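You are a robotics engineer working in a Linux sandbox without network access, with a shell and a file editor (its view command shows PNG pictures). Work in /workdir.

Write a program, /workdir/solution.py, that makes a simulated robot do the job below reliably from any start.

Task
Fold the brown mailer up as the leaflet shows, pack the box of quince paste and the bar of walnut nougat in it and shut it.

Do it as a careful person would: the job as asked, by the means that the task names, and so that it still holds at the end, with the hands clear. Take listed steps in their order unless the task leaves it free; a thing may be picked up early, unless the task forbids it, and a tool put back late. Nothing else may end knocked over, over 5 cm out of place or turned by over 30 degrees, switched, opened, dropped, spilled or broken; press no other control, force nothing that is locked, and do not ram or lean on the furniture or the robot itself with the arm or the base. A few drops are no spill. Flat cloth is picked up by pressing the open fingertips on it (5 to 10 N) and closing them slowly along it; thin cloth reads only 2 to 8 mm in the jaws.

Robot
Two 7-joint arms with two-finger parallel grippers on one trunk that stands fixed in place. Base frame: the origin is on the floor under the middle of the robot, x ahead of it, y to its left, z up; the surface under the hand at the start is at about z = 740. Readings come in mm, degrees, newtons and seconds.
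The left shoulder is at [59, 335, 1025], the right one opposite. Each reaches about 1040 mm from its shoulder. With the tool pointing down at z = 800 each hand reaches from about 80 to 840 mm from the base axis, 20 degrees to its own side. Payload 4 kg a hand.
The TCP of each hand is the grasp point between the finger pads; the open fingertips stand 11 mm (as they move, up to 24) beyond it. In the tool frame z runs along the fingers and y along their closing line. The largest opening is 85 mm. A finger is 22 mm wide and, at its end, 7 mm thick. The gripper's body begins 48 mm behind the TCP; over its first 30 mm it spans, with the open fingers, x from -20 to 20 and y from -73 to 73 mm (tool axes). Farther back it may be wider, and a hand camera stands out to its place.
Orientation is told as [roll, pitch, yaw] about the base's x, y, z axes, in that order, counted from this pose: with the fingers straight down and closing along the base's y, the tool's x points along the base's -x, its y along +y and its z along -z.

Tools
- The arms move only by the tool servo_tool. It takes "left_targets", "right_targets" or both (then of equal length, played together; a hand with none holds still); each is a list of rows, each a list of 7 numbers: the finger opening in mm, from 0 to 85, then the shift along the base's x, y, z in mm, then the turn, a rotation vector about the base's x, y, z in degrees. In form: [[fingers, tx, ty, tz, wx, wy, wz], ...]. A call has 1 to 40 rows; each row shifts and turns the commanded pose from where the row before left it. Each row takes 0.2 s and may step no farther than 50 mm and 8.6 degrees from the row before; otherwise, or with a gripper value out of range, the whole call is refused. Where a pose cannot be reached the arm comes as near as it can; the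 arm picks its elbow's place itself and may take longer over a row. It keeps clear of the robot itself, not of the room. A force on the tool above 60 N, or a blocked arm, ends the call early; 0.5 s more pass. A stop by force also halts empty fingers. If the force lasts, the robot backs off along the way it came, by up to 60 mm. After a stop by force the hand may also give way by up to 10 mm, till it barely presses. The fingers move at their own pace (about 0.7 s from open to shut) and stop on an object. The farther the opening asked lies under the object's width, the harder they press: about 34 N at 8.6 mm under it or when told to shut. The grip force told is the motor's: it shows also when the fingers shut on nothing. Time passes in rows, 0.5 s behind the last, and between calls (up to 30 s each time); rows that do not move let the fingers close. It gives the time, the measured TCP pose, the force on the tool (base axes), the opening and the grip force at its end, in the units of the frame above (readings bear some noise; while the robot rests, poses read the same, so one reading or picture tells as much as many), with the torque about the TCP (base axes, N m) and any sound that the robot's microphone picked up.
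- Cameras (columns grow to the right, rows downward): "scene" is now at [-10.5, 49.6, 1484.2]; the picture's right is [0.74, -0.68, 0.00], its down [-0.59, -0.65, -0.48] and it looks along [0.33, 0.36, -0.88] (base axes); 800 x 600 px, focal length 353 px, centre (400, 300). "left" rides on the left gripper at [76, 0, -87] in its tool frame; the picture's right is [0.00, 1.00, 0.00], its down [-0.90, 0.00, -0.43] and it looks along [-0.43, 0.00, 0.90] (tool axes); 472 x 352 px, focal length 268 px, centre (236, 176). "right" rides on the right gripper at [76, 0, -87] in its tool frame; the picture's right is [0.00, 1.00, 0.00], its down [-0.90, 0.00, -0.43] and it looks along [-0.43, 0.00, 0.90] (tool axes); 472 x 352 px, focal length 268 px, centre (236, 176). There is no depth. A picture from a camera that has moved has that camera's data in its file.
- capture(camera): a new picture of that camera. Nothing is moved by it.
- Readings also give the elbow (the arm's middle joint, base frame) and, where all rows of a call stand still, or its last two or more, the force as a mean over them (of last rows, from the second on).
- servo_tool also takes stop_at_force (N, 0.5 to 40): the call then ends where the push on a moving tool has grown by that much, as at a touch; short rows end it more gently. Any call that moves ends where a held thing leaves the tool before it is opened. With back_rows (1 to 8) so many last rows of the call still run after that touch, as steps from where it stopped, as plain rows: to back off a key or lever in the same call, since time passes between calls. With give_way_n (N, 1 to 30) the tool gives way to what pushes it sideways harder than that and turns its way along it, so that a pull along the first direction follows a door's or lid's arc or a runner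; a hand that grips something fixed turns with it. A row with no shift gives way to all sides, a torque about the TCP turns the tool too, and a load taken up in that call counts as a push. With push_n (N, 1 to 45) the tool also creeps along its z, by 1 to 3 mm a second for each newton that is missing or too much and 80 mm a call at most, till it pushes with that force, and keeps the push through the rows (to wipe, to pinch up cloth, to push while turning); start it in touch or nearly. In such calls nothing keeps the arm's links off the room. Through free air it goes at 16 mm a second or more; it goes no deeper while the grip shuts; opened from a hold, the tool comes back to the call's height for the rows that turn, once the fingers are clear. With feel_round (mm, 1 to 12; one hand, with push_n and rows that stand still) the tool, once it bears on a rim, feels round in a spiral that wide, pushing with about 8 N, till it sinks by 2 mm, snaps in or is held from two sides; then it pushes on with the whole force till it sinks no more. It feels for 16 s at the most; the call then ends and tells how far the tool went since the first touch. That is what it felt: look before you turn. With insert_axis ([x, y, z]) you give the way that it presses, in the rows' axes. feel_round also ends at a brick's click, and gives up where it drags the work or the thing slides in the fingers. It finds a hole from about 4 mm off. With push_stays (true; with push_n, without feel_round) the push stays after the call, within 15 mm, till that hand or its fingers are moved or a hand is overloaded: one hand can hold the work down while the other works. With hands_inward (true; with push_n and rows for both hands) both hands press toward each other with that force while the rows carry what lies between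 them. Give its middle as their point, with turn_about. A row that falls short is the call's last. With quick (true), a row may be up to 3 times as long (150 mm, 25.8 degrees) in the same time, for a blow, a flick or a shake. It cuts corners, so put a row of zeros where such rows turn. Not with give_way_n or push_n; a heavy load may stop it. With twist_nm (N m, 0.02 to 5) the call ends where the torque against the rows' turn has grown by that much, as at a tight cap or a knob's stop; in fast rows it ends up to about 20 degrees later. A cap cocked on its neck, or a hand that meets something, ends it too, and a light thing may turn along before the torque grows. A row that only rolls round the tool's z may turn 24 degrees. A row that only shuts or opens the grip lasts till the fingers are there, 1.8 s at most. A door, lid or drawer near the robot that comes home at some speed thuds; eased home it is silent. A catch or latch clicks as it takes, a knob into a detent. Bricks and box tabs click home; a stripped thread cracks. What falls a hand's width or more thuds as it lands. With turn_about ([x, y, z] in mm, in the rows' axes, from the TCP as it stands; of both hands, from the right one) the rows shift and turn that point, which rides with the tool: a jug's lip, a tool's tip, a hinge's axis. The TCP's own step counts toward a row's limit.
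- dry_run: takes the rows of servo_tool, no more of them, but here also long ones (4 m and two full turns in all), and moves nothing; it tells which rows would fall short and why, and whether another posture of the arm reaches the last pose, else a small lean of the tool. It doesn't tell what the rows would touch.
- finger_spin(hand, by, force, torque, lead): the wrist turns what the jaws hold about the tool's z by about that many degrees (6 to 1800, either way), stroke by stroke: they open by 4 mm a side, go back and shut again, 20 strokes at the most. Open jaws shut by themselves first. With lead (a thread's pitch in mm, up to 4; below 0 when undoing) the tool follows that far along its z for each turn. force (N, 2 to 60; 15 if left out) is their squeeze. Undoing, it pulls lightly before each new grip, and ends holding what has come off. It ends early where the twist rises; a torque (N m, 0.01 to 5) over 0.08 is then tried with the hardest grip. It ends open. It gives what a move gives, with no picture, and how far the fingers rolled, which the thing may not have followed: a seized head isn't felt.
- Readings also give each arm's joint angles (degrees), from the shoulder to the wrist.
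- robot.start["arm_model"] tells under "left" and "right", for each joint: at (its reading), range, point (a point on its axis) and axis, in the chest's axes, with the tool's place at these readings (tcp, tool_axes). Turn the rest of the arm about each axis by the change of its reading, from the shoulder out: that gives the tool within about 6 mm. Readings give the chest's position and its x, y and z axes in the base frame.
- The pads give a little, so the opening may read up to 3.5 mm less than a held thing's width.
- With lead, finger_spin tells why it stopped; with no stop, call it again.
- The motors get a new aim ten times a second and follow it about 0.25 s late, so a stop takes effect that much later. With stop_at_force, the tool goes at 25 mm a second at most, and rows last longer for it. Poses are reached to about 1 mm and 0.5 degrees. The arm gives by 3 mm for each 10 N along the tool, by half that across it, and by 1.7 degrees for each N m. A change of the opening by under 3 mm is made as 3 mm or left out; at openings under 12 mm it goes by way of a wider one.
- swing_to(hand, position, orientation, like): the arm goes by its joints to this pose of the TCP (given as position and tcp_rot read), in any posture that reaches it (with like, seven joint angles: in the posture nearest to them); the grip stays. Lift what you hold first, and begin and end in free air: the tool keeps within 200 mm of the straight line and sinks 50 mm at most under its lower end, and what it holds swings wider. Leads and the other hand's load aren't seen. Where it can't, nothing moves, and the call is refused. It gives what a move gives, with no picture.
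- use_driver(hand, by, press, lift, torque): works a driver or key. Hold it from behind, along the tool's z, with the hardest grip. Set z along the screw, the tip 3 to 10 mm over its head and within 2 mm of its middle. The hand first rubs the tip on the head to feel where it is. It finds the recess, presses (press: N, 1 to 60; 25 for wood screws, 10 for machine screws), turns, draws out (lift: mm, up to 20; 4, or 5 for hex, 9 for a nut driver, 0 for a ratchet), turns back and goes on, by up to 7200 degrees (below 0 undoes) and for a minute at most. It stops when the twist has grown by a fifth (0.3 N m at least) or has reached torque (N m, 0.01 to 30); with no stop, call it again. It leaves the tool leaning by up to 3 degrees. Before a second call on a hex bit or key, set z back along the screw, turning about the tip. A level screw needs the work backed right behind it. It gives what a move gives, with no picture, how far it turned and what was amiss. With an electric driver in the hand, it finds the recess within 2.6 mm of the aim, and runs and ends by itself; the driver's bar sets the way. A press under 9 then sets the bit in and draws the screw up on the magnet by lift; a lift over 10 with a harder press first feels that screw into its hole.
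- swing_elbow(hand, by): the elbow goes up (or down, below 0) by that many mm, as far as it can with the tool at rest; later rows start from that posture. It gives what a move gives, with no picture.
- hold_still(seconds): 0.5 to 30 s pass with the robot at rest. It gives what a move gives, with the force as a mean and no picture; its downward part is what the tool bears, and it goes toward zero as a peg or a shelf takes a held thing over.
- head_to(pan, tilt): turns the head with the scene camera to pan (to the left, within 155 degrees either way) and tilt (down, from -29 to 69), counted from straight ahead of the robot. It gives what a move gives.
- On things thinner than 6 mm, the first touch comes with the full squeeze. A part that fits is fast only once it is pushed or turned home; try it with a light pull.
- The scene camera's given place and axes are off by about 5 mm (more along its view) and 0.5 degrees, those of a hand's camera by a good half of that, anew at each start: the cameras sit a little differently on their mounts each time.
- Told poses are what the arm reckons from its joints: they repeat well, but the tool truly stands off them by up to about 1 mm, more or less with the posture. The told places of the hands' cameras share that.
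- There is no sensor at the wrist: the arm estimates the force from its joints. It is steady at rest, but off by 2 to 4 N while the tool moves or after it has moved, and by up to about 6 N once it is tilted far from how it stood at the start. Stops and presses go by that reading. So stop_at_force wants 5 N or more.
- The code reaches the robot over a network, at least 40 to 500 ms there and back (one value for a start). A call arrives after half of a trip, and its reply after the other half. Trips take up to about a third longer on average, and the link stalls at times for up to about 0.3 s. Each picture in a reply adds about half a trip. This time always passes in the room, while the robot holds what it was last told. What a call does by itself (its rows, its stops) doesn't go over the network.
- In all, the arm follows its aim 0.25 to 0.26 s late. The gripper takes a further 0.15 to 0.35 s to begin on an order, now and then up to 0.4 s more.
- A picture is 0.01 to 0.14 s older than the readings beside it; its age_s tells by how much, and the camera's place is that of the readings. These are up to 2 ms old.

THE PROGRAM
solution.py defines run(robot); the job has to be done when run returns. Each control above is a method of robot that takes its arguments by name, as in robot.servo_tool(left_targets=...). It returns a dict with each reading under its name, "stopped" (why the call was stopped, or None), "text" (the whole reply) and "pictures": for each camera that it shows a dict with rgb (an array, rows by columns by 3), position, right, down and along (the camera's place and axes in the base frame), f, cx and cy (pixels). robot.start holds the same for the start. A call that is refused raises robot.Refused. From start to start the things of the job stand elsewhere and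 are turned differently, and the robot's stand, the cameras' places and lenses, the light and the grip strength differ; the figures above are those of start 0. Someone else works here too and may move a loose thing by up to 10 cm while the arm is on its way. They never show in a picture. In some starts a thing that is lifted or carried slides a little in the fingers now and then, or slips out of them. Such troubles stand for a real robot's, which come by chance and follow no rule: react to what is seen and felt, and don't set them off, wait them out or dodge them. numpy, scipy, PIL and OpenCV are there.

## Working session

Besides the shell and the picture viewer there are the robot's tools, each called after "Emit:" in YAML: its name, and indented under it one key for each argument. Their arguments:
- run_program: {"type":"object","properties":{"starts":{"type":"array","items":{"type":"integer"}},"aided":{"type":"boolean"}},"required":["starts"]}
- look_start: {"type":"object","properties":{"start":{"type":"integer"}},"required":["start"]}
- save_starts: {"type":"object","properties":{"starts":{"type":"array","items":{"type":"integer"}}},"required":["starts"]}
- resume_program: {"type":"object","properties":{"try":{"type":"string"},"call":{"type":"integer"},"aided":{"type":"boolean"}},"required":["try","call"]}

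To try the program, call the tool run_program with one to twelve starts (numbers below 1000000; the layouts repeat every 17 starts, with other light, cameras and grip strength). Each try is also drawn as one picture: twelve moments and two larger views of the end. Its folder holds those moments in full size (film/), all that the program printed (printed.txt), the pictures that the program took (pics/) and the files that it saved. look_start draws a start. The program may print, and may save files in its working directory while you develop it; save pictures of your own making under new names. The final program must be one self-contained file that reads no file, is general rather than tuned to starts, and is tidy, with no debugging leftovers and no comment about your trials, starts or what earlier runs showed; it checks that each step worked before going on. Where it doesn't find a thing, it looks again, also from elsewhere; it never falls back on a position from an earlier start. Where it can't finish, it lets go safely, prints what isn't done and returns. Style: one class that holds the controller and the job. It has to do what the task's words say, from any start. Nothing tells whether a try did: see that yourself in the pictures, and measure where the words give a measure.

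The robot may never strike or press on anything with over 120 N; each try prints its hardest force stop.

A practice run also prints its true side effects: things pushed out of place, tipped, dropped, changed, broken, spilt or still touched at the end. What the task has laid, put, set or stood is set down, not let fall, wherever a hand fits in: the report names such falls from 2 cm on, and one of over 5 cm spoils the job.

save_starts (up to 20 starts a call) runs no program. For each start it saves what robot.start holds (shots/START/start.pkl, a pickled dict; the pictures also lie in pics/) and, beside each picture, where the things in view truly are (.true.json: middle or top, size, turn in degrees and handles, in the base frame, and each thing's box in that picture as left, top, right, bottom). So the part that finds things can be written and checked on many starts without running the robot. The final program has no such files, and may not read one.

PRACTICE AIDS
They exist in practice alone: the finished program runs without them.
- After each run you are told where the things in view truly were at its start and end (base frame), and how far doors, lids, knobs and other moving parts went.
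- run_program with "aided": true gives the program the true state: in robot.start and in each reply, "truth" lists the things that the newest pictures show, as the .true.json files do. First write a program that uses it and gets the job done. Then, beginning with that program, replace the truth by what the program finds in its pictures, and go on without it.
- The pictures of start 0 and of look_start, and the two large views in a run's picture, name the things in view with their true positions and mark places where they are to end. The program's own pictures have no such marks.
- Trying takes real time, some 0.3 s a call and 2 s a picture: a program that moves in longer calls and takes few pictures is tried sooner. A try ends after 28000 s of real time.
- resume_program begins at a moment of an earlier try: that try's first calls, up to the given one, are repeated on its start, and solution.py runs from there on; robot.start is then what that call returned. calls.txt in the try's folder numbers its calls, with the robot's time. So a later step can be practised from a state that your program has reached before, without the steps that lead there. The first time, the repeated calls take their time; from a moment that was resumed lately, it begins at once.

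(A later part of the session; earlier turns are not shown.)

```bash
cd /workdir && cat src/p3.py src/p4.py
```

```text
    # ------------------------------------------------------------------ making room

    def until(self, done, action, check, what, tries=3):
        """Repeats an action, and a look at what came of it, until it has worked."""
        for _ in range(tries):
            if done():
                return
            try:
                action()
            except (RuntimeError, self.robot.Refused) as hitch:
                print(f'A try to {what} broke off: {hitch}')
                self.withdraw()
            check()
        if not done():
            raise RuntimeError(f'could not {what}')

    def choose_work_spots(self):
        """Places that both hands reach: one for the flat blank, one for the half-made box.

        Tells whether the tray is in their way.
        """
        def bodies(place):
            finger_room = on_table(place, prism(rectangle(280, 332, -62, 42), 0, 0))
            return mailer_panels(place, self.bends) + [finger_room]

        def cost(place):
            hit = (plan_mask(bodies(place)) * blocked).sum()
            return 3 * hit + abs(place[1] - 245) + 3 * abs(place[0] - x - 10)

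        blocked = self.blocked & grown(self.on_top, -12)
        x = max(self.front_edge + 143, 345)
        y = max(self.right_edge + 255, 221)
        self.blank_spot = min((vec(x + dx, y + dy, 0) for dx in (0, 5, 10)
                               for dy in range(0, 121, 8)), key=cost)
        self.box_spot = vec(495, max(self.right_edge + 245, 240), 0)
        room = plan_mask(bodies(self.blank_spot) + bodies(self.box_spot)) > 0
        return (grown(room, 20) * plan_mask([block(TRAY, self.things[TRAY])])).any()

    def locate(self, name):
        """Finds the tray or a sweet from above; where it is gone, from farther off as well."""
        expected = self.things.get(name, self.things[TRAY])
        for yaw, height in ((-180, CLEAR), (-270, 380), (-180, None)):
            if height is None:
                self.travel(LEFT, LEFT_PARK)
                expected = self.find_thing(self.view('scene'), name)
                if expected is None:
                    break
            place = self.find_thing(self.look(expected, yaw, height or CLEAR), name)
            if place is not None:
                self.things[name] = place
                return
        raise RuntimeError(f'the {name} was not found')

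    def slide_tray(self, goal, by_its_end=False):
        """Slides the tray over the table by its rim, until it is seen to be at the goal."""
        def tray():
            x, y, heading = self.things[TRAY]
            return vec(x, y, goal[2] + wrap(heading - goal[2], 180))

        def slide():
            start = tray()
            if by_its_end:
                spot, yaw = (-119, -47), -270
            elif abs(start[2] + goal[2]) < 180:
                spot, yaw = (-60, 69), -180
            else:
                spot, yaw = (60, -69), -360

            def rim(place, gap, grip=None):
                return self.at((*spot, 5.5), yaw, gap=gap, grip=grip, place=place)

            self.travel(LEFT, raised(rim(start, 26), 25))
            if not self.move(LEFT, rim(start, 26), mm=4, stop_at_force=10):
                raise RuntimeError('a finger landed on the tray')
            self.move(LEFT, *[rim(start, 4, 0)] * 3)
            if self.gap(LEFT) < 1:
                raise RuntimeError('the jaws missed its rim')
            corner = goal
            if abs(start[0] - goal[0]) > 150:
                corner = min(start[0], goal[0]), *(goal if goal[0] > start[0] else start)[1:]
            self.move(LEFT, rim(corner, 4, 0), rim(goal, 4, 0), mm=15, degrees=4)
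            self.things[TRAY] = goal.copy()
            self.set_jaws(LEFT, 26)

        self.locate(TRAY)
        if self.tray_home is None:
            self.tray_home = tray()
        self.until(lambda: (abs(tray() - goal) < (15, 15, 5)).all(), slide,
                   lambda: self.locate(TRAY), 'slide the tray', 4)

    def drag_blank(self, goal):
        """Drags the flat blank to the goal with two fingertips pressed on it."""
        def miss():
            self.place[2] = wrap(self.place[2])
            return goal - self.place

        def drag():
            step = np.clip(miss(), (-120, -220, -35), (120, 220, 35))
            if step[0] < -30:
                step[1:] *= (0.3, 0)  # away from what stands behind it, before it turns
            stroke = 1.25 * step + np.clip(step, (-3, -3, -3), (3, 3, 3))  # the fingertips slip
            yaw = wrap(self.place[2] + 230 - 90, 180) - 230 - self.place[2]
            detour = max(0, 5 * abs(step[2]) - np.hypot(*step[:2]) / 2)  # it turns only as it goes
            start, *way = [self.at((65, 0, -2), yaw, gap=85, place=self.place + shift)
                           for shift in (0, stroke / 2 + (0, min(detour, 90), 0), stroke)]
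            self.travel(LEFT, raised(start, 15))
            self.move(LEFT, start, mm=5)
            self.move(LEFT, *way, mm=12, degrees=3)
            self.place = self.place + step

        self.until(lambda: (abs(miss()) < (5, 9, 3.5)).all(), drag, self.check_blank,
                   'drag the blank', 10)

    def blank_view(self, yaw, height=340):
        return self.look(on_table(self.place, (60, 0, 0)), yaw, height)

    def check_blank(self):
        view = self.blank_view(-90)
        place = self.find_blank(view)
        if place is None:
            self.survey()
            view = self.blank_view(-90)
        else:
            self.place = place
        self.fit_mailer([view])
        self.note('blank', None)

    def calibrate(self):
        """Views of the blank from three sides tell how the left camera sits on its mount."""
        views = [self.blank_view(yaw, height)
                 for yaw, height in ((-90, 340), (-180, 280), (-270, 340))]
        self.fit_mailer(views, calibrate=True)
        self.note('calibrated', self.camera_error)

    def make_room(self):
        self.survey()
        seen_from_afar = self.place.copy()
        self.check_blank()
        shift = (self.place - seen_from_afar)[:2]
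        if np.linalg.norm(shift) < 20:
            self.blocked = np.roll(self.blocked, np.round(shift / PLAN_STEP).astype(int), (1, 0))
        self.find_table_edges()
        tray_in_the_way = self.choose_work_spots()
        self.note('spots', (self.front_edge, self.right_edge, *self.blank_spot))
        if tray_in_the_way:
            side = self.blank_spot[1] - np.clip(self.blank_spot[1] - self.right_edge - 80, 190, 250)
            self.slide_tray(vec(min(self.blank_spot[0] + 362, FARTHEST_TRAY), side, 0))
        self.drag_blank(self.blank_spot)
        self.calibrate()

    # ------------------------------------------------------------------ folding the walls

    def pin(self, hand, q, force=40):
        """Holds the blank down with closed fingers. The blank goes along if they creep."""
        self.travel(hand, raised(q, 12), *((CLEAR, ELBOW[LEFT]) if hand == LEFT else (150,)))
        self.move(hand, raised(q, 1.5), mm=6)
        before = self.measured(hand)
        self.press(hand, force)
        self.place[:2] += (self.measured(hand) - before)[:2]

    def lift_edge(self, hand, finger, reach, length, arc):
        """Presses a fingertip against the edge of a flat flap and lifts it by friction.

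        finger(x, z) is the pose at x from a hinge, and the edge is expected at reach. arc
        lists angles of the flap, which has the given length, each with how far the aim lies
        inside the edge. Gives the reach as it was felt.
        """
        def lag():
            return (self.measured(hand) - self.aim[hand])[:2] @ outward

        outward = unit(bearing(finger(1, 0) - finger(0, 0)))
        push = arc[0][1]
        for _ in range(4):
            self.move(hand, finger(reach + 10, max(self.aim[hand][2] - TABLE, 10)),
                      finger(reach + 10, 10))
            self.move(hand, finger(reach + 10, -2.5), mm=4)
            ground = self.measured(hand)[2] - TABLE
            felt = reach
            for _ in range(2):
                self.move(hand, finger(felt - push, ground - 3), mm=3)
                felt = np.clip(felt - push + lag(), reach - 6, reach + 6)
                if lag() > push - 2:
                    break
            self.note('edge', (ground, felt, lag()))
            self.move(hand, *[finger(*((felt - length, ground) + (length - inside) * unit(angle)))
                              for angle, inside in arc], mm=2.5 if length < 100 else 4)
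            if lag() > 2:
                return felt
            self.note('slipped', None)
        raise RuntimeError('its edge slips off the finger')

    def fold_front_wall(self):
        def finger(x, z, lean=0):
            return self.at((-56.5 - x, -30, z), 0, (-lean, 0), offset=(-11, 0))

        def behind(angle, radius, lean):
            return finger(*(chain((radius, 1.5), (angle, -90)) + (0, 1.5)), lean)

        self.pin(LEFT, self.at((42, -30, CARD), -90, (15, 0)))
        self.travel(RIGHT, finger(72, 100), 0)
        edge = self.lift_edge(RIGHT, finger, 65, 65, ((10, 15), (20, 15), (32, 14), (46, 10)))
        self.place[:2] += unit(self.place[2]) * (65 - edge)
        self.move(RIGHT, finger(60, 28), finger(72, 18), finger(72, 4), mm=8)
        self.move(RIGHT, *[finger(*((64.5 - push) * unit(angle) - (0, 13)))
                           for angle, push in ((16, 6), (30, 6), (45, 5), (60, 3), (75, 2))], mm=5)
        self.move(RIGHT, behind(90, 50, 0), behind(105, 50, 5), behind(120, 48, 12),
                  behind(135, 46, 18), behind(147, 45, 22), mm=5)
        self.move(RIGHT, behind(157, 45, 22), behind(167, 45, 22), mm=3)
        self.move(RIGHT, finger(-25, 42, 18), finger(-5, 50, 10), finger(35, 60), finger(45, 120),
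                  mm=12)

    def check_front_wall(self):
        self.park_right()
        self.check_mailer({'front wall': (0, 15, 30, 72, 82)}, ['left front ear'], (40, 0), -90)
        if self.bends['front wall'] > 65:
            self.bends.update({f'{side} front ear': -22 for side in SIGN})

    def fold_back_wall(self):
        """Lifts the far edge of the lid, takes the lid by its wing and folds it over."""
        def finger(x, z):
            return self.at((56.5 + x, -10, z), -360, offset=(11, 0))

        def hand(x, z, lean, gap=70, grip=None):
            return self.at((56.5 + x, 110, z), -90, (lean, 0), gap, (0, gap / 2), grip)

        def pushing(wall, lid, lean, overlap=32):
            return hand(*(chain((65, 94), (wall, lid)) - overlap * unit(90 - lean) + (0, 1.5)),
                        lean)

        def holding(wall, along=62, gap=CARD, grip=0, lean=0):
            return hand(*(chain((65, along), (wall, 90 - wall - lean)) + 1.5), lean, gap, grip)

        self.travel(LEFT, finger(195, 220), elbow=60)
        self.pin(RIGHT, self.at((-22, -10, 5), 0, (-12, 0)))
        self.move(LEFT, finger(241, 90))
        if chain((65, 168), (self.bends['back wall'], self.bends['lid']))[1] < 18:
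            edge = self.lift_edge(LEFT, finger, 233.5, 233.5,
                                  ((4, 8), (8, 8.5), (14, 9), (22, 11), (28, 14)))
            self.place[:2] += unit(self.place[2]) * (edge - 233.5)
            self.move(LEFT, finger(228, 50), mm=15)
        self.move(LEFT, finger(240, 30), finger(240, 3), mm=15)
        self.move(LEFT, *[finger(*(228 * unit(angle) - (0, 17)))
                          for angle in (5, 12, 20, 30, 40, 55)], mm=10)
        self.move(LEFT, *[finger(*(radius * unit(angle) - (0, 17)))
                          for angle, radius in ((40, 232), (25, 236), (15, 245))],
                  finger(235, 130), finger(220, 200), mm=25)
        self.travel(LEFT, hand(180, 200, 12), 0)
        self.move(LEFT, hand(175, 30, 12), hand(168, 5, 12), mm=30)
        self.move(LEFT, pushing(8, 14, 12, 34), pushing(18, 24, 12), pushing(34, 31, 8),
                  pushing(52, 36, 0), mm=10)
        self.move(LEFT, holding(52, gap=10, grip=10), jaw=8)
        self.move(LEFT, *[holding(52)] * 4)
        if self.gap(LEFT) < 1.2:
            raise RuntimeError('the lid is not in the jaws')
        self.move(LEFT, holding(62, 65), holding(75, 68), holding(90, 69), mm=5)
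        for along in range(62, 40, -5):
            self.move(LEFT, holding(90, along), mm=4)
            if self.force(LEFT)[2] > 5:
                break
        along = self.measured(LEFT)[2] - TABLE - 66
        self.move(LEFT, *[holding(wall, along) for wall in (90, 105, 120, 130, 140, 150, 160)],
                  mm=5)
        self.move(LEFT, *[holding(wall, along) for wall in (140, 125, 110, 95)],
                  holding(80, along, lean=8), mm=10, degrees=4)
        self.set_jaws(LEFT, 20)
        self.move(LEFT, raised(self.aim[LEFT], 10) + np.r_[70 * unit(self.place[2] + 90), [0] * 8])

    def check_back_wall(self):
        self.park_right()
        self.check_mailer({'back wall': range(0, 90, 8), 'lid': range(-20, 40, 10)},
                          ['front wall', 'tuck flap'], (40, 0), -90, 300)

    def fold_ear(self, hand, end):
        side, way = SIGN[hand], 1 if end == 'back' else -1
        cos, sin = unit(72 if end == 'back' else 78)
        up, inward, out = vec(way * cos, 0, sin), vec(-way * sin, 0, cos), vec(0, side, 0)

        def behind(angle, clear=0, radius=38):
            along = unit(angle) @ (out, inward)
            normal = unit(angle - 90) @ (out, inward)
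            finger = 11 * abs(normal[0]) + 5 * abs(side * normal[1] - normal[2])
            height = np.interp(angle, (45, 110), (30, 18))  # low down, it spares the wall
            point = (way * 56.5, side * 90, 1.5) + height * up + radius * along
            return self.at(point + normal * (1.5 + clear + finger), YAW_ALONG[hand], (0, side * 45))

        self.move(hand, raised(behind(-20, 24, 68), 90), behind(-20, 24, 68), behind(-20, 20))
        self.move(hand, *map(behind, (-20, 0, 20, 45, 70, 90, 110, 130, 145, 160)), mm=7)
        self.move(hand, behind(130, 4), behind(100, 4), behind(70, 8), behind(70, 30),
                  raised(behind(70, 45), 70), mm=15)

    def fold_ears(self, hand):
        beside = self.at((0, SIGN[hand] * 220, 160), YAW_ALONG[hand], (0, SIGN[hand] * 45))
        if hand == LEFT:
            self.travel(LEFT, beside, elbow=60)
            self.pin(RIGHT, self.at((-15, -10, 5), 0, (-8, 0)))
        else:
            self.pin(LEFT, self.at((-5, 50, CARD), -90))
            self.travel(RIGHT, beside, 0)
        for end in ('back', 'front'):
            if self.bends[f'{hand} {end} ear'] < 50:
                self.fold_ear(hand, end)

    def check_ears(self, hand):
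        self.park_right()
        self.check_mailer({f'{hand} {end} ear': (-20, 0, 30, 76) for end in ('back', 'front')},
                          ['front wall', 'back wall', 'lid'], (10, 0),
                          -90 if hand == LEFT else -270, 300)

    def crease_side_wall(self, hand):
        """Lifts a side wall by its edge, pushes it upright and creases its inner half down."""
        side, edge = SIGN[hand], 134.5

        def finger(y, z, lean=0, gap=0, thickness=6.5):
            return self.at((0, side * (93.2 + y), z), YAW_ALONG[hand], (0, side * lean), gap,
                           (0, -side * (gap / 2 + thickness)))

        def face(outer, inner, along=28):
            return chain((65.1, 6.9, along, 1.5), (outer, 10, inner, -90)) + (0, 1.5)

        if self.bends[f'{hand} inner wall'] < 10:
            edge = self.lift_edge(hand, finger, edge, 62,
                                  ((10, 11.5), (20, 11.5), (30, 10.5), (42, 8), (52, 6)))
            self.bends[f'{hand} inner wall'] = 50
            self.move(hand, finger(128, 32), finger(142, 20), mm=10)
        self.move(hand, finger(142, 20), finger(142, 4), mm=15)
        self.move(hand, finger(edge - 5, 4), finger(edge - 14.5, 27), finger(104, 36, 20),
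                  finger(88, 40, 30), finger(*face(10, 65), 30), mm=5, degrees=5)
        self.move(hand, finger(*face(25, 62), 30), finger(*face(45, 60), 25),
                  finger(*face(65, 60), 15, 12), finger(*face(80, 60, 31), 10, 34), mm=7, jaw=5)
        self.move(hand, finger(*face(85, 68, 37), 10, 44), finger(*face(85, 86, 38), 8, 45),
                  mm=6, jaw=5)
        y, z = face(86, 105, 35)
        self.move(hand, finger(y, z, 0, 9.5 - y, 0), mm=3, jaw=3)
        away = finger(*face(77, 55, 41), 10, 60, 22)
        self.move(hand, finger(*face(85, 86, 41), 8, 48), away, raised(away, 70), mm=12, jaw=6)

    def hold_ears(self):
        """The left hand presses on the left ears and, as it closes, stands both long walls up."""
        def on_ears(angle, radius=61):
            x, z = radius * unit(angle) + (56.5, 1.5)
            gap = min(2 * x - 7, x + 85 - widest)
            return self.at((x - gap / 2 - 3.5, 99, z), -90, gap=gap)

        first = min(self.bends['back wall'] + 30, 100)  # just behind the back ear's corner
        widest = 56.5 + 76 * unit(first)[0]
        self.travel(LEFT, raised(on_ears(first, 76), 60), 0)
        self.move(LEFT, on_ears(first, 76))
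        self.move(LEFT, on_ears(first + 7, 64), mm=3, jaw=4)
        for angle in np.linspace(first + 14, 135, 5):
            self.move(LEFT, on_ears(angle), mm=3, jaw=4)
        self.press(LEFT, 22)

    def latch_side_wall(self, hand):
        """Forks the creased wall, folds it double and presses its tabs home with the palm."""
        side, tilt = SIGN[hand], 37

        def behind(outer, lean=25, gap=56, back=0):
            y, z = chain((52, 1.5), (outer, -90)) + (0, 1.5) + back * unit(outer - lean)
            return self.at((28, side * (93.2 + y), z), YAW_ALONG[hand],
                           (0, side * (lean + 90 - outer)), gap, (0, side * gap / 2))

        def fork(gap, z, tilt=tilt, y=1.5, grip=None):
            return self.at((28, side * (93.2 + y), z + 11 * unit(tilt)[1]), YAW_ALONG[hand],
                           (-tilt, 0), gap, (0, side * gap / 2), grip)

        def push(grip, force):
            for _ in range(9):
                depth = np.clip((force + 8 - self.force(hand)[2]) / ARM_STIFFNESS, 1, 5)
                q = raised(self.aim[hand], -depth)
                q[:2] += self.force(hand)[:2] / 2
                q[GRIP] = grip
                self.move(hand, q, mm=depth / 3)
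                if self.force(hand)[2] > force:
                    break
            return self.measured(hand)[2] - TABLE - 11 * unit(tilt)[1]

        self.move(hand, raised(behind(50, back=70), 50), behind(36, 15, back=70), behind(36, 15),
                  mm=20)
        self.move(hand, *map(behind, (46, 55, 65, 75, 83, 91)), mm=6)
        self.move(hand, behind(91, 12, 46), fork(35, 53, 0), mm=5, jaw=4, degrees=4)
        self.move(hand, fork(33, 46, 10), fork(38, 25, 15), fork(38, 8, 15), mm=5, jaw=4, degrees=5)
        self.clicked = False
        self.move(hand, fork(26, 6, 15), fork(14, 7, 15), mm=2, jaw=2.5)
        z = 12
        self.move(hand, fork(14, z + 2), mm=3, degrees=4)
        for force in (38, 44, 49, 49):
            self.move(hand, *[fork(10, z + 2, grip=4.4)] * 4, mm=0.7)
            if self.gap(hand) < 7:
                raise RuntimeError('the wall is not between the jaws')
            if hand == RIGHT:  # pressed together, the long walls would pinch the inner half
                self.move(LEFT, raised(self.aim[LEFT], 12), mm=3)
            push(7.6, force)  # a light grip keeps the tabs over their slots
            z = push(13, force)
            self.move(hand, fork(13, z + 2), mm=5)
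            if self.clicked:
                break
        if self.clicked:
            self.move(hand, fork(16, z + 2, y=4.5), fork(30, 25, y=12), mm=5)
        else:
            self.move(hand, fork(60, 25, y=12), fork(75, 60, y=25), mm=5, jaw=8)
        self.rise(hand, 130)

    def hold_wall(self, hand, x=0, tilt=0, slide_to=None):
        """Takes a finished side wall in the jaws and presses the box down by it."""
        def grasp(gap, grip=None):
            return self.at((x, SIGN[hand] * 89.8, 30), YAW_ALONG[hand], (-tilt, 0), gap, grip=grip)

        self.travel(hand, raised(grasp(30), 80), CLEAR if hand == LEFT else 130)
        self.move(hand, grasp(30), mm=25)
        self.move(hand, *[grasp(10, 0)] * 2)
        if not 6 < self.gap(hand) < 14:
            raise RuntimeError(f'the {hand} wall is not where it was seen')
        if slide_to is not None:
            self.place = slide_to.copy()
            self.move(hand, grasp(10, 0), mm=15, degrees=4)
        self.press(hand, 30)
        self.place[:2] += (self.measured(hand) - grasp(10))[:2]

    def fold_side_wall(self, hand):
        if hand == RIGHT:
            self.pin(LEFT, self.at((-5, 50, CARD), -90))
            self.travel(RIGHT, self.at((0, -240, 120), 0), 0)
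        else:
            self.travel(LEFT, self.at((0, 300, CLEAR), self.aim[LEFT][YAW]))
            self.hold_wall(RIGHT, slide_to=self.box_spot)
            self.travel(LEFT, self.at((0, 240, 140), -360), elbow=60)
        if self.bends[f'{hand} outer wall'] < 25:
            self.crease_side_wall(hand)
        if hand == RIGHT:
            self.hold_ears()
        self.latch_side_wall(hand)
        self.let_go(OTHER[hand], 26 if hand == LEFT else 0)

    def check_side_wall(self, hand):
        self.park_right()
        if self.clicked:
            self.clicked = False
            self.bends.update({f'{hand} {name}': 90 for name in (
                'outer wall', 'wall top', 'inner wall', 'front ear', 'back ear')})
            self.bends.update({'front wall': 90, 'back wall': 90, 'lid': -15})
            self.check_mailer(OPEN_LID, ['tuck flap'], (10, 0), -270, 300)
        else:
            inner = self.bends[f'{hand} inner wall']
            self.check_mailer({f'{hand} outer wall': range(0, 81, 10), **OPEN_LID,
                               f'{hand} inner wall': (inner / 3, inner, 2 * inner)},
                              ['front wall', 'back wall'] if hand == RIGHT else [],
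                              (10, SIGN[hand] * 20), -90 if hand == LEFT else -270, 320)

    def fold_walls(self):
        bends = self.bends
        self.until(lambda: bends['front wall'] > 65, self.fold_front_wall, self.check_front_wall,
                   'fold the front wall', 5)
        if self.blank_spot[0] > FARTHEST_BLANK:
            self.drag_blank(vec(FARTHEST_BLANK - 10, *self.blank_spot[1:]))
        self.until(lambda: bends['back wall'] > 58, self.fold_back_wall, self.check_back_wall,
                   'fold the back wall', 5)
        for hand in (LEFT, RIGHT):
            self.until(lambda: min(bends[f'{hand} front ear'], bends[f'{hand} back ear']) > 50,
                       lambda: self.fold_ears(hand), lambda: self.check_ears(hand),
                       f'fold the {hand} ears')
        for hand in (RIGHT, LEFT):
            self.until(lambda: bends[f'{hand} wall top'] == 90, lambda: self.fold_side_wall(hand),
                       lambda: self.check_side_wall(hand), f'lock the {hand} wall')
```

```bash
cd /workdir && cat src/p5.py src/p6.py src/dbg.py; cat mk mkfinal; ls ex; cat off.py
```

```text
    # ------------------------------------------------------------------ packing

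    def in_mailer_frame(self, points):
        return (points - on_table(self.place, (0, 0, 0))) @ turn(0, 0, self.place[2])

    def is_packed(self, name):
        """Whether a sweet lies in the box, clear of where the flaps of the lid will go."""
        x, y, _ = self.in_mailer_frame(block(name, self.things[name])).T
        return x.min() > -49 and x.max() < 60 and abs(y).max() < 80

    def take(self, name):
        """Hovers over a sweet until it is seen to lie still, and grips it."""
        width, opening, yaw, shift = GRASP[name]

        def grasp(grip):
            x, y, heading = self.things[name]
            return self.at((0, 0, 9.5), yaw, gap=width, offset=(shift, 0), grip=grip,
                           place=(x, y, wrap(heading, 180)))

        for clear in (CLEAR, 0, 0, 0):
            hover = raised(grasp(85), 95)
            self.travel(LEFT, hover, clear)
            place = self.find_thing(self.view(LEFT), name)
            if place is None:
                raise RuntimeError('it is no longer there')
            self.things[name] = place
            if np.linalg.norm((grasp(85) - hover)[:2]) < 12:
                break
        self.note(name, None)
        self.move(LEFT, raised(grasp(opening), 70))
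        self.move(LEFT, grasp(opening), mm=5, stop_at_force=8)
        if self.aim[LEFT][2] > TABLE + 14:
            raise RuntimeError('a finger landed on something')
        for squeeze in np.arange(0.9, 6, 0.3):  # a firm grip would dent it
            self.set_jaws(LEFT, width, width - squeeze)
            self.note('squeeze', (squeeze, self.gap(LEFT), self.reading['left_gripper_force']))
            if self.reading['left_gripper_force'] > 1.4:
                break
            self.set_jaws(LEFT, width, width + 5)
        else:
            raise RuntimeError('it is not between the jaws')
        self.carrying = True
        self.carry(name, raised(self.aim[LEFT], 30))

    def carry(self, name, *poses):
        """Moves with a sweet, and keeps track of where it would lie if it slipped out."""
        try:
            self.move(LEFT, *poses, mm=20, degrees=6)
        finally:
            self.things[name][:2] = self.aim[LEFT][:2]
        if self.reading['left_gripper_force'] < 0.5:
            raise RuntimeError('it is no longer in the jaws')

    def set_down(self):
        """Lowers what the left hand carries until it bears on something, and lets go."""
        self.move(LEFT, raised(self.aim[LEFT], TABLE + 2 - self.aim[LEFT][2]), mm=2,
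                  stop_at_force=6)
        self.carrying = False
        self.set_jaws(LEFT, self.aim[LEFT][GAP], min(self.aim[LEFT][GAP] + 9, 85))
        self.move(LEFT, raised(self.aim[LEFT], 90), mm=15)

    def put_in(self, name):
        (width, _, _, shift), ((x, y), yaw, lean) = GRASP[name], BERTH[name]

        def held(*point, lean=(0, 0)):
            return self.at(point, yaw, lean, width, (shift, 0), self.aim[LEFT][GRIP])

        self.take(name)
        if self.in_mailer_frame(self.aim[LEFT][:3])[1] < -150:
            self.carry(name, held(-20, -175, 40), held(-20, -170, 92))
        else:
            self.carry(name, raised(self.aim[LEFT], 55))
        self.carry(name, held(-10, y, 92, lean=np.minimum(lean, 0)),
                   held(x, y, 85, lean=np.minimum(lean, 0)), held(x, y, 35, lean=lean))
        self.set_down()

    def check_sweets(self):
        """Looks into the box, and seeks elsewhere what is not seen there."""
        view = self.check_mailer(OPEN_LID, point=(0, 0))
        for name in (QUINCE, NOUGAT):
            place = self.find_thing(view, name)
            if place is not None:
                self.things[name] = place
            if place is None or not self.is_packed(name):
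                self.locate(name)
            self.note(name, None)

    def pack(self):
        x, y, _ = self.things[TRAY]
        if np.linalg.norm((x + 60, y) - self.shoulder(LEFT)[:2]) > 640:
            side = np.clip(y, self.place[1] - 260, self.place[1] - 190)
            self.slide_tray(vec(440, side, 0), by_its_end=True)
        for name in (QUINCE, NOUGAT):
            self.locate(name)
        for name in (QUINCE, NOUGAT) * 4:  # by turns, as one may lie in the way of the other
            with suppress(RuntimeError):
                self.until(lambda: self.is_packed(name), lambda: self.put_in(name),
                           self.check_sweets, f'pack the {name}', 1)
        for name in (QUINCE, NOUGAT):
            if not self.is_packed(name):
                raise RuntimeError(f'could not pack the {name}')

    # ------------------------------------------------------------------ shutting

    def roll_wing(self, hand):
        """Takes a wing of the lid in the jaws and rolls it inward."""
        side = SIGN[hand]

        def holding(angle, gap=CARD, grip=0, lid=0, lean=20):
            out = vec(-unit(angle)[1], side * unit(angle)[0])
            x, z = on_lid(lid, 65)
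            return self.at((*((x, side * 82) + 33 * out), z), YAW_ACROSS[hand] + side * angle,
                           lean * out, gap, grip=grip)

        astride = holding(0, 70, 70, self.bends['lid'] + 3)
        self.travel(hand, raised(astride, 115), 0)
        self.move(hand, astride, mm=25)
        self.move(hand, holding(0, 8, 8), holding(0), holding(0), mm=4, jaw=10)
        if self.gap(hand) < 1.2:
            raise RuntimeError('the wing is not in the jaws')
        self.move(hand, *map(holding, range(15, 91, 15)), holding(117), holding(132, lean=16),
                  mm=8, degrees=6)
        self.move(hand, *map(holding, (110, 90, 72)), mm=12)
        released = holding(72, 40, 40, -7)
        self.move(hand, released, released, raised(released, 120), mm=25)

    def pinch_wing(self, hand):
        """Pinches a half-folded wing flat against the lid, so that it springs back to square."""
        side = SIGN[hand]

        def around(angle, behind, out=0, higher=0, grip=None, lid=-10):
            across, depth = chain((34, 1.5), (angle, -90))
            gap = depth + 1.5 + behind
            x, z = on_lid(lid, 66, 90, depth)
            return self.tilted((x, side * (82 + across + out), z + higher), YAW_ACROSS[hand], -10,
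                               side * 70, gap, (0, side * gap / 2), grip)

        lid = min(self.bends['lid'] + 7, -10)
        self.travel(hand, around(66, 12, 70, 70, lid=lid), 0)
        self.move(hand, around(66, 12, 20, lid=lid))
        self.move(hand, around(66, 12, lid=lid), around(85, 12), around(102, 10), around(120, 6),
                  around(140, 2), around(155, 0), mm=4, jaw=4)
        self.move(hand, *[around(172, 0, grip=0)] * 3, mm=4, jaw=4)
        if 1.8 * CARD < self.gap(hand) < 4 * CARD:
            self.bends[f'{hand} lid wing'] = 93
        self.move(hand, around(150, 4), around(120, 10), around(95, 12), around(80, 12),
                  mm=8, jaw=6)
        self.move(hand, around(80, 12, 70, 50), mm=15)

    def fold_wing(self, hand):
        self.travel(LEFT, self.at((-20, 200, CLEAR), -270))
        self.hold_wall(OTHER[hand], -36, 12)
        if self.bends[f'{hand} lid wing'] < 40:
            self.roll_wing(hand)
        self.pinch_wing(hand)
        self.let_go(OTHER[hand], 26)

    def check_wing(self, hand):
        wing = f'{hand} lid wing'
        self.park_right()
        self.check_mailer({wing: (0, 20, 45, 93 if self.bends[wing] > 82 else 66), **OPEN_LID},
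                          ['tuck flap'], (20, 0), -90 if hand == LEFT else -270, 290)

    def hold_rim(self, hand):
        """Holds the box down from the side, by the top of a wall, clear of the lid's way."""
        def on_rim(z, out=0):
            return self.at((-5, SIGN[hand] * (89.5 + out), z), YAW_ACROSS[hand],
                           (0, SIGN[hand] * 84), 44, (-11, 0))

        self.travel(hand, on_rim(130, 70), 0)
        self.move(hand, on_rim(80, 10), on_rim(76), mm=25)
        self.move(hand, on_rim(54), mm=3)
        if self.measured(hand)[2] < TABLE + 61:
            raise RuntimeError(f'the fingers missed the {hand} wall')

    def leave_rim(self, hand):
        self.move(hand, raised(self.aim[hand], 30), mm=10)
        self.move(hand, raised(self.aim[hand], 60) + np.eye(10)[1] * SIGN[hand] * 70)

    def crease_tuck_flap(self):
        """Bends the tuck flap in the jaws. A lid that stands half shut is bent back by it."""
        def holding(lid, flap, gap=CARD, grip=0, down=24, aside=0):
            x, z = on_lid(lid, LID_LENGTH, flap, down)
            return self.tilted((x, -15 - aside, z), -90, np.clip(lid + flap, 0, 92), -35, gap,
                               grip=grip)

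        now = self.bends['lid'], self.bends['tuck flap']
        bent, sprung_back = (-14 - max(0, now[0] + 10) / 2, 104), (-7, 52)
        self.hold_rim(LEFT)
        self.travel(RIGHT, holding(*now, 55, 55, 84, 100), 0)
        self.move(RIGHT, holding(*now, 55, 55, 74, 40), holding(*now, 55, 55), mm=25)
        self.move(RIGHT, holding(*now, 8, 8), *[holding(*now)] * 3, mm=5, jaw=10)
        if self.gap(RIGHT) < 1.2:
            raise RuntimeError('the flap is not in the jaws')
        way = *np.linspace(now, bent, 11), *np.linspace(bent, sprung_back, 5)
        self.move(RIGHT, *[holding(*angles) for angles in way], mm=12, degrees=6)
        self.move(RIGHT, *[holding(*sprung_back, 30, 30)] * 2,
                  holding(*sprung_back, 30, 30, 90, 50), mm=12)
        self.leave_rim(LEFT)

    def check_tuck_flap(self):
        self.park_right()
        self.check_mailer({'tuck flap': (-8, 10, 30, 50), 'lid': range(-25, 60, 15)}, [], (60, 0),
                          -270, 300)

    def fold_tuck_flap(self):
        self.until(lambda: self.bends['tuck flap'] > 35 and self.bends['lid'] < 8,
                   self.crease_tuck_flap, self.check_tuck_flap, 'fold the tuck flap')

    def ease_lid(self, poses):
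        """Takes the left hand through the poses, as long as the lid gives way to it."""
        for q in poses:
            if not self.move(LEFT, q, mm=5, jaw=4, degrees=4, stop_at_force=15):
                self.bends.update({f'{hand} lid wing': 66 for hand in SIGN})
                raise RuntimeError('a flap caught on a wall')

    def tuck_in(self):
        """A finger on the tuck flap lowers the lid and steers the flap behind the front wall."""
        def on_flap(lid, flap, tilt, gap, out=0, higher=0):
            x, z = on_lid(lid, LID_LENGTH, flap, 34, 1.5 + out)
            finger = 7 if lid + flap - tilt < 90 else 0
            return self.tilted((x, 0, z + higher), -270, tilt, 15, gap, (0, gap / 2 + finger))

        self.travel(LEFT, on_flap(self.bends['lid'], 45, 0, 60, 10, 60))
        self.move(LEFT, on_flap(self.bends['lid'], 45, 0, 60, 10), mm=25)
        self.ease_lid([on_flap(*stage) for stage in (
            (-5, 54, 0, 60), (15, 63, 0, 60), (28, 73, 0, 60), (38, 85, 5, 60), (46, 102, 10, 55),
            (50, 118, 15, 50), (58, 119, 18, 48), (64, 115, 20, 48), (70, 108, 22, 48))])

    def check_lid(self):
        self.park_right()
        self.check_mailer({'lid': (-10, 15, 30, 45, 60, 75, 91), 'tuck flap': (40, 55, 89)}, [],
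                          (0, 0), -180, 280)

    def close_lid(self):
        def on_top(x, z, tilt):
            return self.tilted((x, 0, z), -270, tilt, 15, 60, (0, -30))

        if self.bends['lid'] < 65:
            if self.bends['lid'] > 8:
                self.fold_tuck_flap()
            for hand in (LEFT, RIGHT):
                self.until(lambda: self.bends[f'{hand} lid wing'] > 82,
                           lambda: self.fold_wing(hand), lambda: self.check_wing(hand),
                           f'fold the {hand} wing')
            self.fold_tuck_flap()
            self.hold_rim(RIGHT)
            self.tuck_in()
        else:
            self.hold_rim(RIGHT)
            self.travel(LEFT, on_top(-8, 120, 22))
        self.ease_lid([on_top(-8, 93, 22), on_top(-12, 84, 18), on_top(-12, 74, 12)])
        self.move(LEFT, on_top(-12, 63, 10), mm=3, stop_at_force=15)
        self.rise(LEFT, 170)
        self.leave_rim(RIGHT)

    def shut(self):
        self.until(lambda: self.bends['lid'] > 84, self.close_lid, self.check_lid, 'shut the lid')

    # ------------------------------------------------------------------ the whole job

    def push_box_to(self, y):
        """Pushes the shut box to the left, with both fingers flat on its right wall."""
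        def beside(shift):
            return self.at((0, shift - 104, 25), -270, gap=85)

        way = y - self.place[1]
        self.travel(LEFT, raised(beside(-20), 90), 170)
        if not self.move(LEFT, beside(-20), mm=5, stop_at_force=8):
            raise RuntimeError('a finger landed on something')
        self.move(LEFT, beside(0), mm=5)
        self.move(LEFT, beside(way), mm=15)
        self.move(LEFT, beside(way - 20), raised(beside(way - 20), 90))
        self.place[:2] += way * unit(self.place[2] + 90)

    def tidy_up(self):
        """Puts the tray back where it stood, with the box out of its way."""
        if self.tray_home is not None:
            clear = block(TRAY, self.tray_home)[:, 1].max() + 160
            self.until(lambda: self.place[1] > clear - 15, lambda: self.push_box_to(clear),
                       self.check_lid, 'push the box aside')
            self.slide_tray(self.tray_home)

    def work(self):
        stages = [('make room for the blank', self.make_room),
                  ('fold up the walls', self.fold_walls),
                  ('pack the sweets', self.pack),
                  ('shut the mailer', self.shut),
                  ('put the tray back', self.tidy_up)]
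        try:
            while stages:
                stages[0][1]()
                del stages[0]
            print('The mailer is folded up, packed and shut.')
        except (RuntimeError, self.robot.Refused) as failure:
            print(f'Giving up: {failure}. Not done: {", ".join(what for what, _ in stages)}.')
        with suppress(RuntimeError, self.robot.Refused):
            self.withdraw()


def run(robot):
    MailerJob(robot).work()


# ---- practice only
import pickle, time, sys, copy, zlib, base64
STATE=None; QUIET=False
SHORT={'back wall':'B','front wall':'F','right back ear':'rbe','left back ear':'lbe','right front ear':'rfe','left front ear':'lfe','right outer wall':'rO','left outer wall':'lO','right wall top':'rT','left wall top':'lT','right inner wall':'rI','left inner wall':'lI','lid':'L','right lid wing':'rW','left lid wing':'lW','tuck flap':'T'}
def ff(v,d=0): return '('+','.join(f'{x:.{d}f}' for x in v)+')'
class Dbg(MailerJob):
    def __init__(s,robot):
        s.T={}; s.n=0; s.state={}; s.out=open('moves.txt','w',1); s.log=[]; s.seen=[]; s.absorb(robot.start); super().__init__(robot)
    def absorb(s,r):
        s.seen=[t['name'] for t in r.get('truth') or []]
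        for t in r.get('truth') or []: s.T[t['name']]=t
    def call(s,control,**kw):
        r=super().call(control,**kw); s.n+=1; s.absorb(r)
        if control=='capture':
            s.log.append(dict(n=s.n,cam=kw['camera'],pic=r['pictures'][kw['camera']],T=dict(s.T),seen=s.seen,place=s.place.copy(),bends=dict(s.bends),err=s.camera_error.copy()))
        return r
    def move(s,hand,*a,**k):
        ok=None
        try:
            ok=super().move(hand,*a,**k); return ok
        finally:
            f=sys._getframe(1)
            while f.f_code.co_name in('move','press','rise','travel','set_jaws','push','carry'): f=f.f_back
            t=s.reading['text']; rr=''.join(l[:160] for l in t.split('\n') if 'reach' in l); x=('' if ok and not rr else ' !!'+str(s.reading['stopped'])[:90]+rr)+''.join(' '+l[:60] for l in t.split('\n') if l.startswith('heard'))
            s.show(f'{f.f_code.co_name}:{f.f_lineno}',hand,x,quiet=not rr and (ok or 'stop_at_force' in k))
    def swing(s,hand,*a):
        n=s.n; super().swing(hand,*a); s.show('swing' if s.n>n else 'SWING REFUSED',hand,ff(s.reading[hand+'_joint angles']),quiet=s.n>n)
    def note(s,tag,v):
        if tag=='check': s.show(tag,'',' SEEN '+' '.join(f'{SHORT[k]}{s.bends[k]:.0f}' for k in v),short=v,quiet=QUIET)
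        elif tag in (QUINCE,NOUGAT) and v is None:
            if tag in s.T:
                t=s.true(tag); d=s.things[tag]-t; d[2]=wrap(d[2],180); x=f"[{s.n}] {tag[7:]} err{ff(d,1)} at{ff(s.in_mailer_frame(vec(*s.T[tag]['centre'])))} tilt{s.T[tag].get('tilt')}"; abs(d).max()>4 and print(x); s.out.write(x+'\n')
        elif v is None or np.ndim(v): s.show(tag,'','' if v is None else ff(v,1),quiet=tag in('edge','blank','squeeze'))
    def mark(s,what):
        s.state[s.n]={k:copy.deepcopy(v) for k,v in vars(s).items() if k not in('robot','log','state','out')}; s.state[s.n]['reading']={k:v for k,v in s.reading.items() if k!='pictures'}; x=f'[{s.n}] ---- {what}'; s.out.write(x+'\n')
    def until(s,done,action,check,what,*a):
        n=[0]
        def act():
            n[0]+=1; s.mark(what)
            if n[0]>1 and 'drag' not in what: print(f'[{s.n}] RETRY',what)
            action()
        super().until(done,act,check,what,*a)
    def latch_side_wall(s,h): s.mark('latch '+h); super().latch_side_wall(h)
    def true(s,name='brown mailer'):
        m=s.T[name]; return vec(*m['centre'][:2],wrap(m['yaw']+90*(name=='brown mailer')))
    def show(s,tag,h='',extra='',quiet=False,short=None):
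        t=f'[{s.n}] {tag}'
        for h in ([h] if h in SIGN else SIGN if h else []):
            M=turn(0,0,s.place[2]).T
            t+=f" {h[0]}{ff(M@(s.measured(h)[:3]-on_table(s.place,(0,0,0))),1)} F{ff(M@s.force(h))} g{s.gap(h)}/{s.reading[h+'_gripper_force']:.1f}"
        if 'brown mailer' in s.T:
            t+=f" | d{ff(s.true()-s.place,1 if 'check' in tag or 'calib' in tag else 0)} "+' '.join(f"{v}{s.T['brown mailer '+k]['now']:.0f}" for k,v in SHORT.items() if 'brown mailer '+k in s.seen and (k in short if short is not None else abs(s.T['brown mailer '+k]['now'])>2.4 and abs(s.T['brown mailer '+k]['now']-s.bends[k])>2.4))
        t+=extra; s.out.write(t+'\n')
        if not quiet: print(t)
def run(robot):
    c=Dbg(robot)
    if STATE:
        vars(c).update(pickle.loads(zlib.decompress(base64.b64decode(STATE)))); c.absorb(robot.start)
    try: job(c); c.mark('end')
    except RuntimeError as e: c.mark('gave up'); print('GAVE UP',e)
    finally: pickle.dump(c.log,open('log.pkl','wb')); pickle.dump(c.state,open('state.pkl','wb'))
#!/bin/bash
# mk JOB [RUN CALL]
cd /workdir; cat src/p[0-9].py src/dbg.py ex/$1.py > solution.py
if [ -n "$2" ]; then python - <<P >> solution.py
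import pickle,glob,zlib,base64
print('STATE=',base64.b64encode(zlib.compress(pickle.dumps(pickle.load(open(glob.glob('runs/$2*/state.pkl')[0],'rb'))[$3]))))
P
fi
python -m py_compile solution.py
#!/bin/bash
cd /workdir; python - <<'P'
import re,glob
s=''.join(open(f).read() for f in sorted(glob.glob('src/p[0-9].py')))
s=s.replace("    def note(self, *a): pass\n\n","")
s=re.sub(r"^ *self\.note\(.*\n","",s,flags=re.M).replace("robot.start.get('arm_model')","robot.start['arm_model']")
open('solution.py','w').write(s.rstrip()+'\n')
P
python -m py_compile solution.py; wc -l solution.py; awk 'length>100{print FNR": long"}' solution.py
all.py
cheat.py
e1.py
e2.py
e3.py
e4.py
e5.py
e6.py
e7.py
f1.py
f2.py
f3.py
f4.py
g1.py
g2.py
g3.py
g4.py
h1.py
h2.py
h3.py
h4.py
h5.py
h6.py
h7.py
h8.py
h9.py
i1.py
i2.py
i3.py
i4.py
i5.py
j1.py
j2.py
j3.py
k1.py
k2.py
l1.py
la.py
m1.py
m2.py
m3.py
m4.py
n1.py
n2.py
n3.py
rw.py
steps_old.py
"""offline harness"""
import pickle,glob,sys,time,numpy as np
exec(''.join(open(f).read() for f in sorted(glob.glob('src/p[0-9].py'))+['src/dbg.py']))
class Off(Dbg):
    def __init__(s): s.camera_error=np.zeros(6); s.place=np.zeros(3); s.bends=dict.fromkeys(FLAPS,0.); s.notes=[]
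    def call(s,control,**kw): return {'pictures':{s.e['cam']:s.e['pic']}}
    def load(s,e): s.e=e; s.T=e['T']; s.place=e.get('place',np.zeros(3)).copy(); s.bends=dict(e.get('bends',dict.fromkeys(FLAPS,0.))); s.camera_error=e.get('err',np.zeros(6)); return s.view(e['cam'])
    def note(s,*a): s.notes.append(a[1])
def err(p,t,per=360): return 'None' if p is None else ff((*(p-t)[:2],wrap(p[2]-t[2],per)),1)
import json
from PIL import Image
def filepic(f,place=(0,0,0),cam='left'):
    pic=json.load(open(f[:-3]+'json')); pic['rgb']=np.array(Image.open(f).convert('RGB'))
    for k in('position','right','down','along'): pic[k]=np.array(pic[k])
    return dict(n=0,cam=cam,pic=pic,T={},seen=[],place=vec(*place),bends=dict.fromkeys(FLAPS,0.),err=np.zeros(6))
```

```bash
cd /workdir && cat ex/cheat.py ex/all.py; ls runs | tail -15; grep -n -- '----' runs/112_start238/moves.txt; cat mv.sh
```

```text
QUIET=True
def job(c): c.work()
def _fb(s,view):
    p=MailerJob.find_blank(s,view); t=s.true()
    if p is None or np.hypot(*(p-t)[:2])>25 or abs(wrap(p[2]-t[2]))>8: print(f'[{s.n}] FIX blank',p); return t
    return p
def _ft(s,view,name):
    p=MailerJob.find_thing(s,view,name); n='walnut sweets tray' if name==TRAY else name
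    if n not in s.seen: return p
    t=s.true(n); t[2]+=90*(name==TRAY)
    if p is None or np.hypot(*(p-t)[:2])>(15 if name==TRAY else 7) or abs(wrap(p[2]-t[2],180))>8:
        print(f'[{s.n}] FIX',name[-6:],None if p is None else ff(p-t)); return t
    return p
def _cm(s,choices,loose=(),*a,**k):
    v=MailerJob.check_mailer(s,choices,loose,*a,**k); bad=[]
    if 'brown mailer' in s.seen:
        d=s.true()-s.place
        if (abs(d)>(3.5,3.5,1.8)).any(): bad.append(ff(d,1)); s.place=s.true()
    for h in [*choices,*loose]:
        if 'brown mailer '+h in s.seen:
            t=s.T['brown mailer '+h]['now']
            if abs(t-s.bends[h])>11: bad.append(f'{SHORT[h]}{s.bends[h]:.0f}/{t:.0f}'); s.bends[h]=t
    if bad: print(f'[{s.n}] FIX',*bad)
    return v
Dbg.find_blank=_fb; Dbg.find_thing=_ft; Dbg.check_mailer=_cm
def job(c):
    c.work()
QUIET=True
106_start244
107_start244
108_start244
112_start238
112_start240
112_start241
112_start242
112_start250
112_start323
112_start328
112_start331
112_start345
112_start347
112_start348
112_start349
12:[14] ---- slide the tray
19:[21] ---- drag the blank
28:[29] ---- drag the blank
38:[38] ---- drag the blank
54:[55] ---- fold the front wall
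78:[77] ---- fold the back wall
114:[111] ---- fold the left ears
136:[132] ---- fold the right ears
158:[153] ---- lock the right wall
187:[180] ---- latch right
217:[209] ---- lock the left wall
239:[229] ---- latch left
264:[253] ---- lock the left wall
280:[268] ---- latch left
305:[292] ---- lock the left wall
321:[307] ---- latch left
349:[334] ---- end
#!/bin/bash
# mv.sh RUN FROM TO
awk -F'[][]' -v a=$2 -v b=$3 '$2>=a && $2<=b' $(ls -d /workdir/runs/$1*/ | tail -1)moves.txt | cut -c1-${4:-190}
```

```bash
cd /workdir && ./mv.sh 112_start238 205 253 170; grep -h -- 'latch left' runs/112_start*/moves.txt | head -30
```

```text
[205] park_right:350 r(-84.0,-720.8,309.8) F(1,-1,1) g0.0/23.5 | d(-4,-1,0) B90 F91 lbe69 rT92
[206] look:598 l(-0.6,98.6,300.5) F(-1,0,-1) g19.3/0.1 | d(-4,-1,0) lbe69 L-20
[207] swing l(9.7,-24.6,286.7) F(1,2,0) g19.3/0.1 | d(-4,-1,0) lbe69 rI88 L-20(-35,32,-84,92,32,85,39)
[208] look:598 l(10.0,-25.4,300.1) F(-0,1,-0) g85.1/0.2 | d(-4,-1,0) lbe69 rI88 L-20
[209] check | d(-0.8,1.0,0.7) L-20 T1 SEEN L-20 T3
[209] ---- lock the left wall
[210] fold_side_wall:1089 l(0.4,300.7,270.2) F(-0,2,1) g0.0/24.6 | d(-1,1,1) lbe69
[211] swing r(0.4,-89.7,309.4) F(1,-1,-1) g0.0/23.3 | d(-1,1,1) rI88(48,44,-18,38,12,99,121)
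[212] hold_wall:1073 r(-0.2,-89.6,109.8) F(1,-0,1) g30.0/0.1 | d(-1,1,1) rI88
[213] hold_wall:1074 r(0.1,-89.5,29.6) F(2,1,1) g30.0/0.1 | d(-1,1,1) lbe69 rI88
[214] hold_wall:1075 r(0.0,-89.9,29.1) F(2,1,0) g9.5/31.8 | d(0,-0,-0) lbe69
[215] hold_wall:1080 r(-0.3,-89.6,29.1) F(-1,0,-0) g9.5/31.7 | d(0,1,0) lbe69
[216] hold_wall:1081 r(0.4,-88.7,28.8) F(-7,-9,31) g9.5/31.7 | d(1,1,0) lbe69
[217] swing l(-0.6,239.8,271.2) F(-1,2,0) g0.0/23.8 | d(1,-0,0) lbe69(-59,46,-85,80,46,93,160)
[218] fold_side_wall:1091 l(1.2,241.0,139.4) F(1,0,-0) g0.0/24.2 | d(1,-0,0) 
[219] lift_edge:839 l(1.0,237.7,9.5) F(-0,1,2) g0.0/23.9 | d(1,1,0) 
[220] lift_edge:841 l(0.9,237.7,-0.8) F(0,1,6) g0.0/24.1 | d(1,1,0) 
[221] lift_edge:845 l(1.1,226.4,-1.0) F(-0,16,7) g0.0/24.1 | d(1,1,0) 
[221] edge | d(1,1,0) (-0.8,133.2,10.2)
[222] lift_edge:850 l(0.9,205.5,46.8) F(0,11,6) g0.0/24.5 | d(1,-0,0) lbe69 lT11 lI37
[223] crease_side_wall:989 l(1.4,235.8,19.8) F(0,0,1) g0.0/24.1 | d(1,-0,0) lI15
[224] crease_side_wall:990 l(0.9,235.0,3.7) F(-1,0,1) g0.0/24.2 | d(1,1,0) lI15
[225] crease_side_wall:991 l(1.0,168.3,42.8) F(-1,6,3) g0.0/24.1 | d(1,1,0) lbe70 lO10 lT15 lI59
[226] crease_side_wall:993 l(1.3,78.3,88.5) F(-0,2,0) g34.4/0.1 | d(2,1,0) B88 lbe70
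[227] crease_side_wall:995 l(0.6,60.1,73.9) F(-0,1,1) g44.8/0.0 | d(2,1,0) B88 lbe70
[228] crease_side_wall:998 l(0.7,63.6,61.6) F(1,1,0) g38.9/0.0 | d(2,1,0) B88 lbe70
[229] crease_side_wall:1000 l(0.2,76.6,167.4) F(0,0,-1) g60.8/0.1 | d(2,1,0) B88 lbe70
[229] ---- latch left
[230] latch_side_wall:1042 l(32.5,160.7,50.6) F(-8,35,42) g56.0/0.0 | d(3,-3,0) lbe70
[231] latch_side_wall:1044 l(29.2,94.3,53.5) F(-0,2,1) g56.8/0.1 | d(5,-0,0) B88 lbe84
[232] latch_side_wall:1045 l(28.9,95.0,53.4) F(0,0,-0) g35.6/0.2 | d(5,-0,0) B88 lbe84
[233] latch_side_wall:1046 l(29.1,94.7,10.8) F(-1,1,2) g38.4/0.0 | d(5,-0,0) B88 lbe85 lT3
[234] latch_side_wall:1048 l(29.4,94.4,10.2) F(-2,-1,-0) g13.2/0.1 | d(5,-0,0) B88 lbe86 lT3 lI45
[235] latch_side_wall:1050 l(31.5,95.3,23.1) F(5,2,4) g13.2/1.0 | d(4,1,1) B88 lbe86 lT3 lI45
[236] latch_side_wall:1052 l(31.3,95.0,23.4) F(2,0,4) g4.8/0.0 | d(3,1,1) B88 lbe88 lfe84 lT3 lI45
[237] let_go:359 l(29.3,95.2,20.7) F(-2,1,1) g59.9/0.0 | d(3,1,1) B88 lT3 lI45
[238] let_go:360 l(28.8,94.7,149.3) F(-1,1,0) g59.9/0.0 | d(4,1,1) B88
[239] let_go:357 r(3.3,-89.2,27.6) F(3,0,13) g9.5/32.3 | d(4,1,0) B88
[240] let_go:357 r(2.0,-89.8,27.5) F(2,0,7) g9.5/31.6 | d(3,1,0) B88
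[241] let_go:357 r(0.3,-89.8,27.3) F(1,-0,4) g9.5/31.7 | d(1,-0,0) B88
[242] let_go:359 r(-0.2,-91.1,24.7) F(0,0,-0) g60.8/0.1 | d(1,1,0) 
[243] let_go:360 r(-0.4,-90.8,151.5) F(0,-1,-0) g60.8/0.1 | d(1,1,0) 
[244] withdraw:368 l(28.8,94.4,270.4) F(-2,1,-0) g59.9/0.1 | d(1,1,0) 
[245] park_right:348 r(-0.2,-91.0,150.9) F(1,-0,0) g60.8/0.0 | d(1,1,0) 
[246] park_right:349 r(-1.0,-240.4,150.7) F(1,-0,1) g60.8/0.1 | d(1,1,0) 
[247] park_right:350 r(-1.0,-240.5,310.2) F(2,-1,-0) g60.8/0.0 | d(1,1,0) lT3 lI45
[248] swing r(-165.2,-721.2,314.6) F(2,-1,0) g60.8/0.1 | d(1,1,0) lT3 lI45(-103,11,-85,100,11,80,126)
[249] park_right:350 r(-165.8,-720.8,310.2) F(2,-0,-0) g0.0/25.2 | d(1,1,0) lT3 lI45
[250] look:598 l(28.9,95.3,320.3) F(-1,0,-0) g59.9/0.0 | d(1,1,0) lT3 lI45
[251] swing l(9.9,49.9,312.0) F(1,1,-2) g59.9/0.0 | d(1,1,0) (-34,33,-68,78,30,89,-122)
[252] look:598 l(9.8,50.0,320.2) F(1,1,-2) g84.8/0.1 | d(1,1,0) 
[253] check | d(-0.6,2.9,0.2) L-20 SEEN lO-2 L-23 lI17
[253] ---- lock the left wall
[229] ---- latch left
[268] ---- latch left
[307] ---- latch left
[235] ---- latch left
[267] ---- latch left
[222] ---- latch left
[239] ---- latch left
[244] ---- latch left
[283] ---- latch left
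[321] ---- latch left
[217] ---- latch left
[249] ---- latch left
[282] ---- latch left
[314] ---- latch left
[213] ---- latch left
[242] ---- latch left
[231] ---- latch left
[263] ---- latch left
[295] ---- latch left
[240] ---- latch left
[279] ---- latch left
[318] ---- latch left
```

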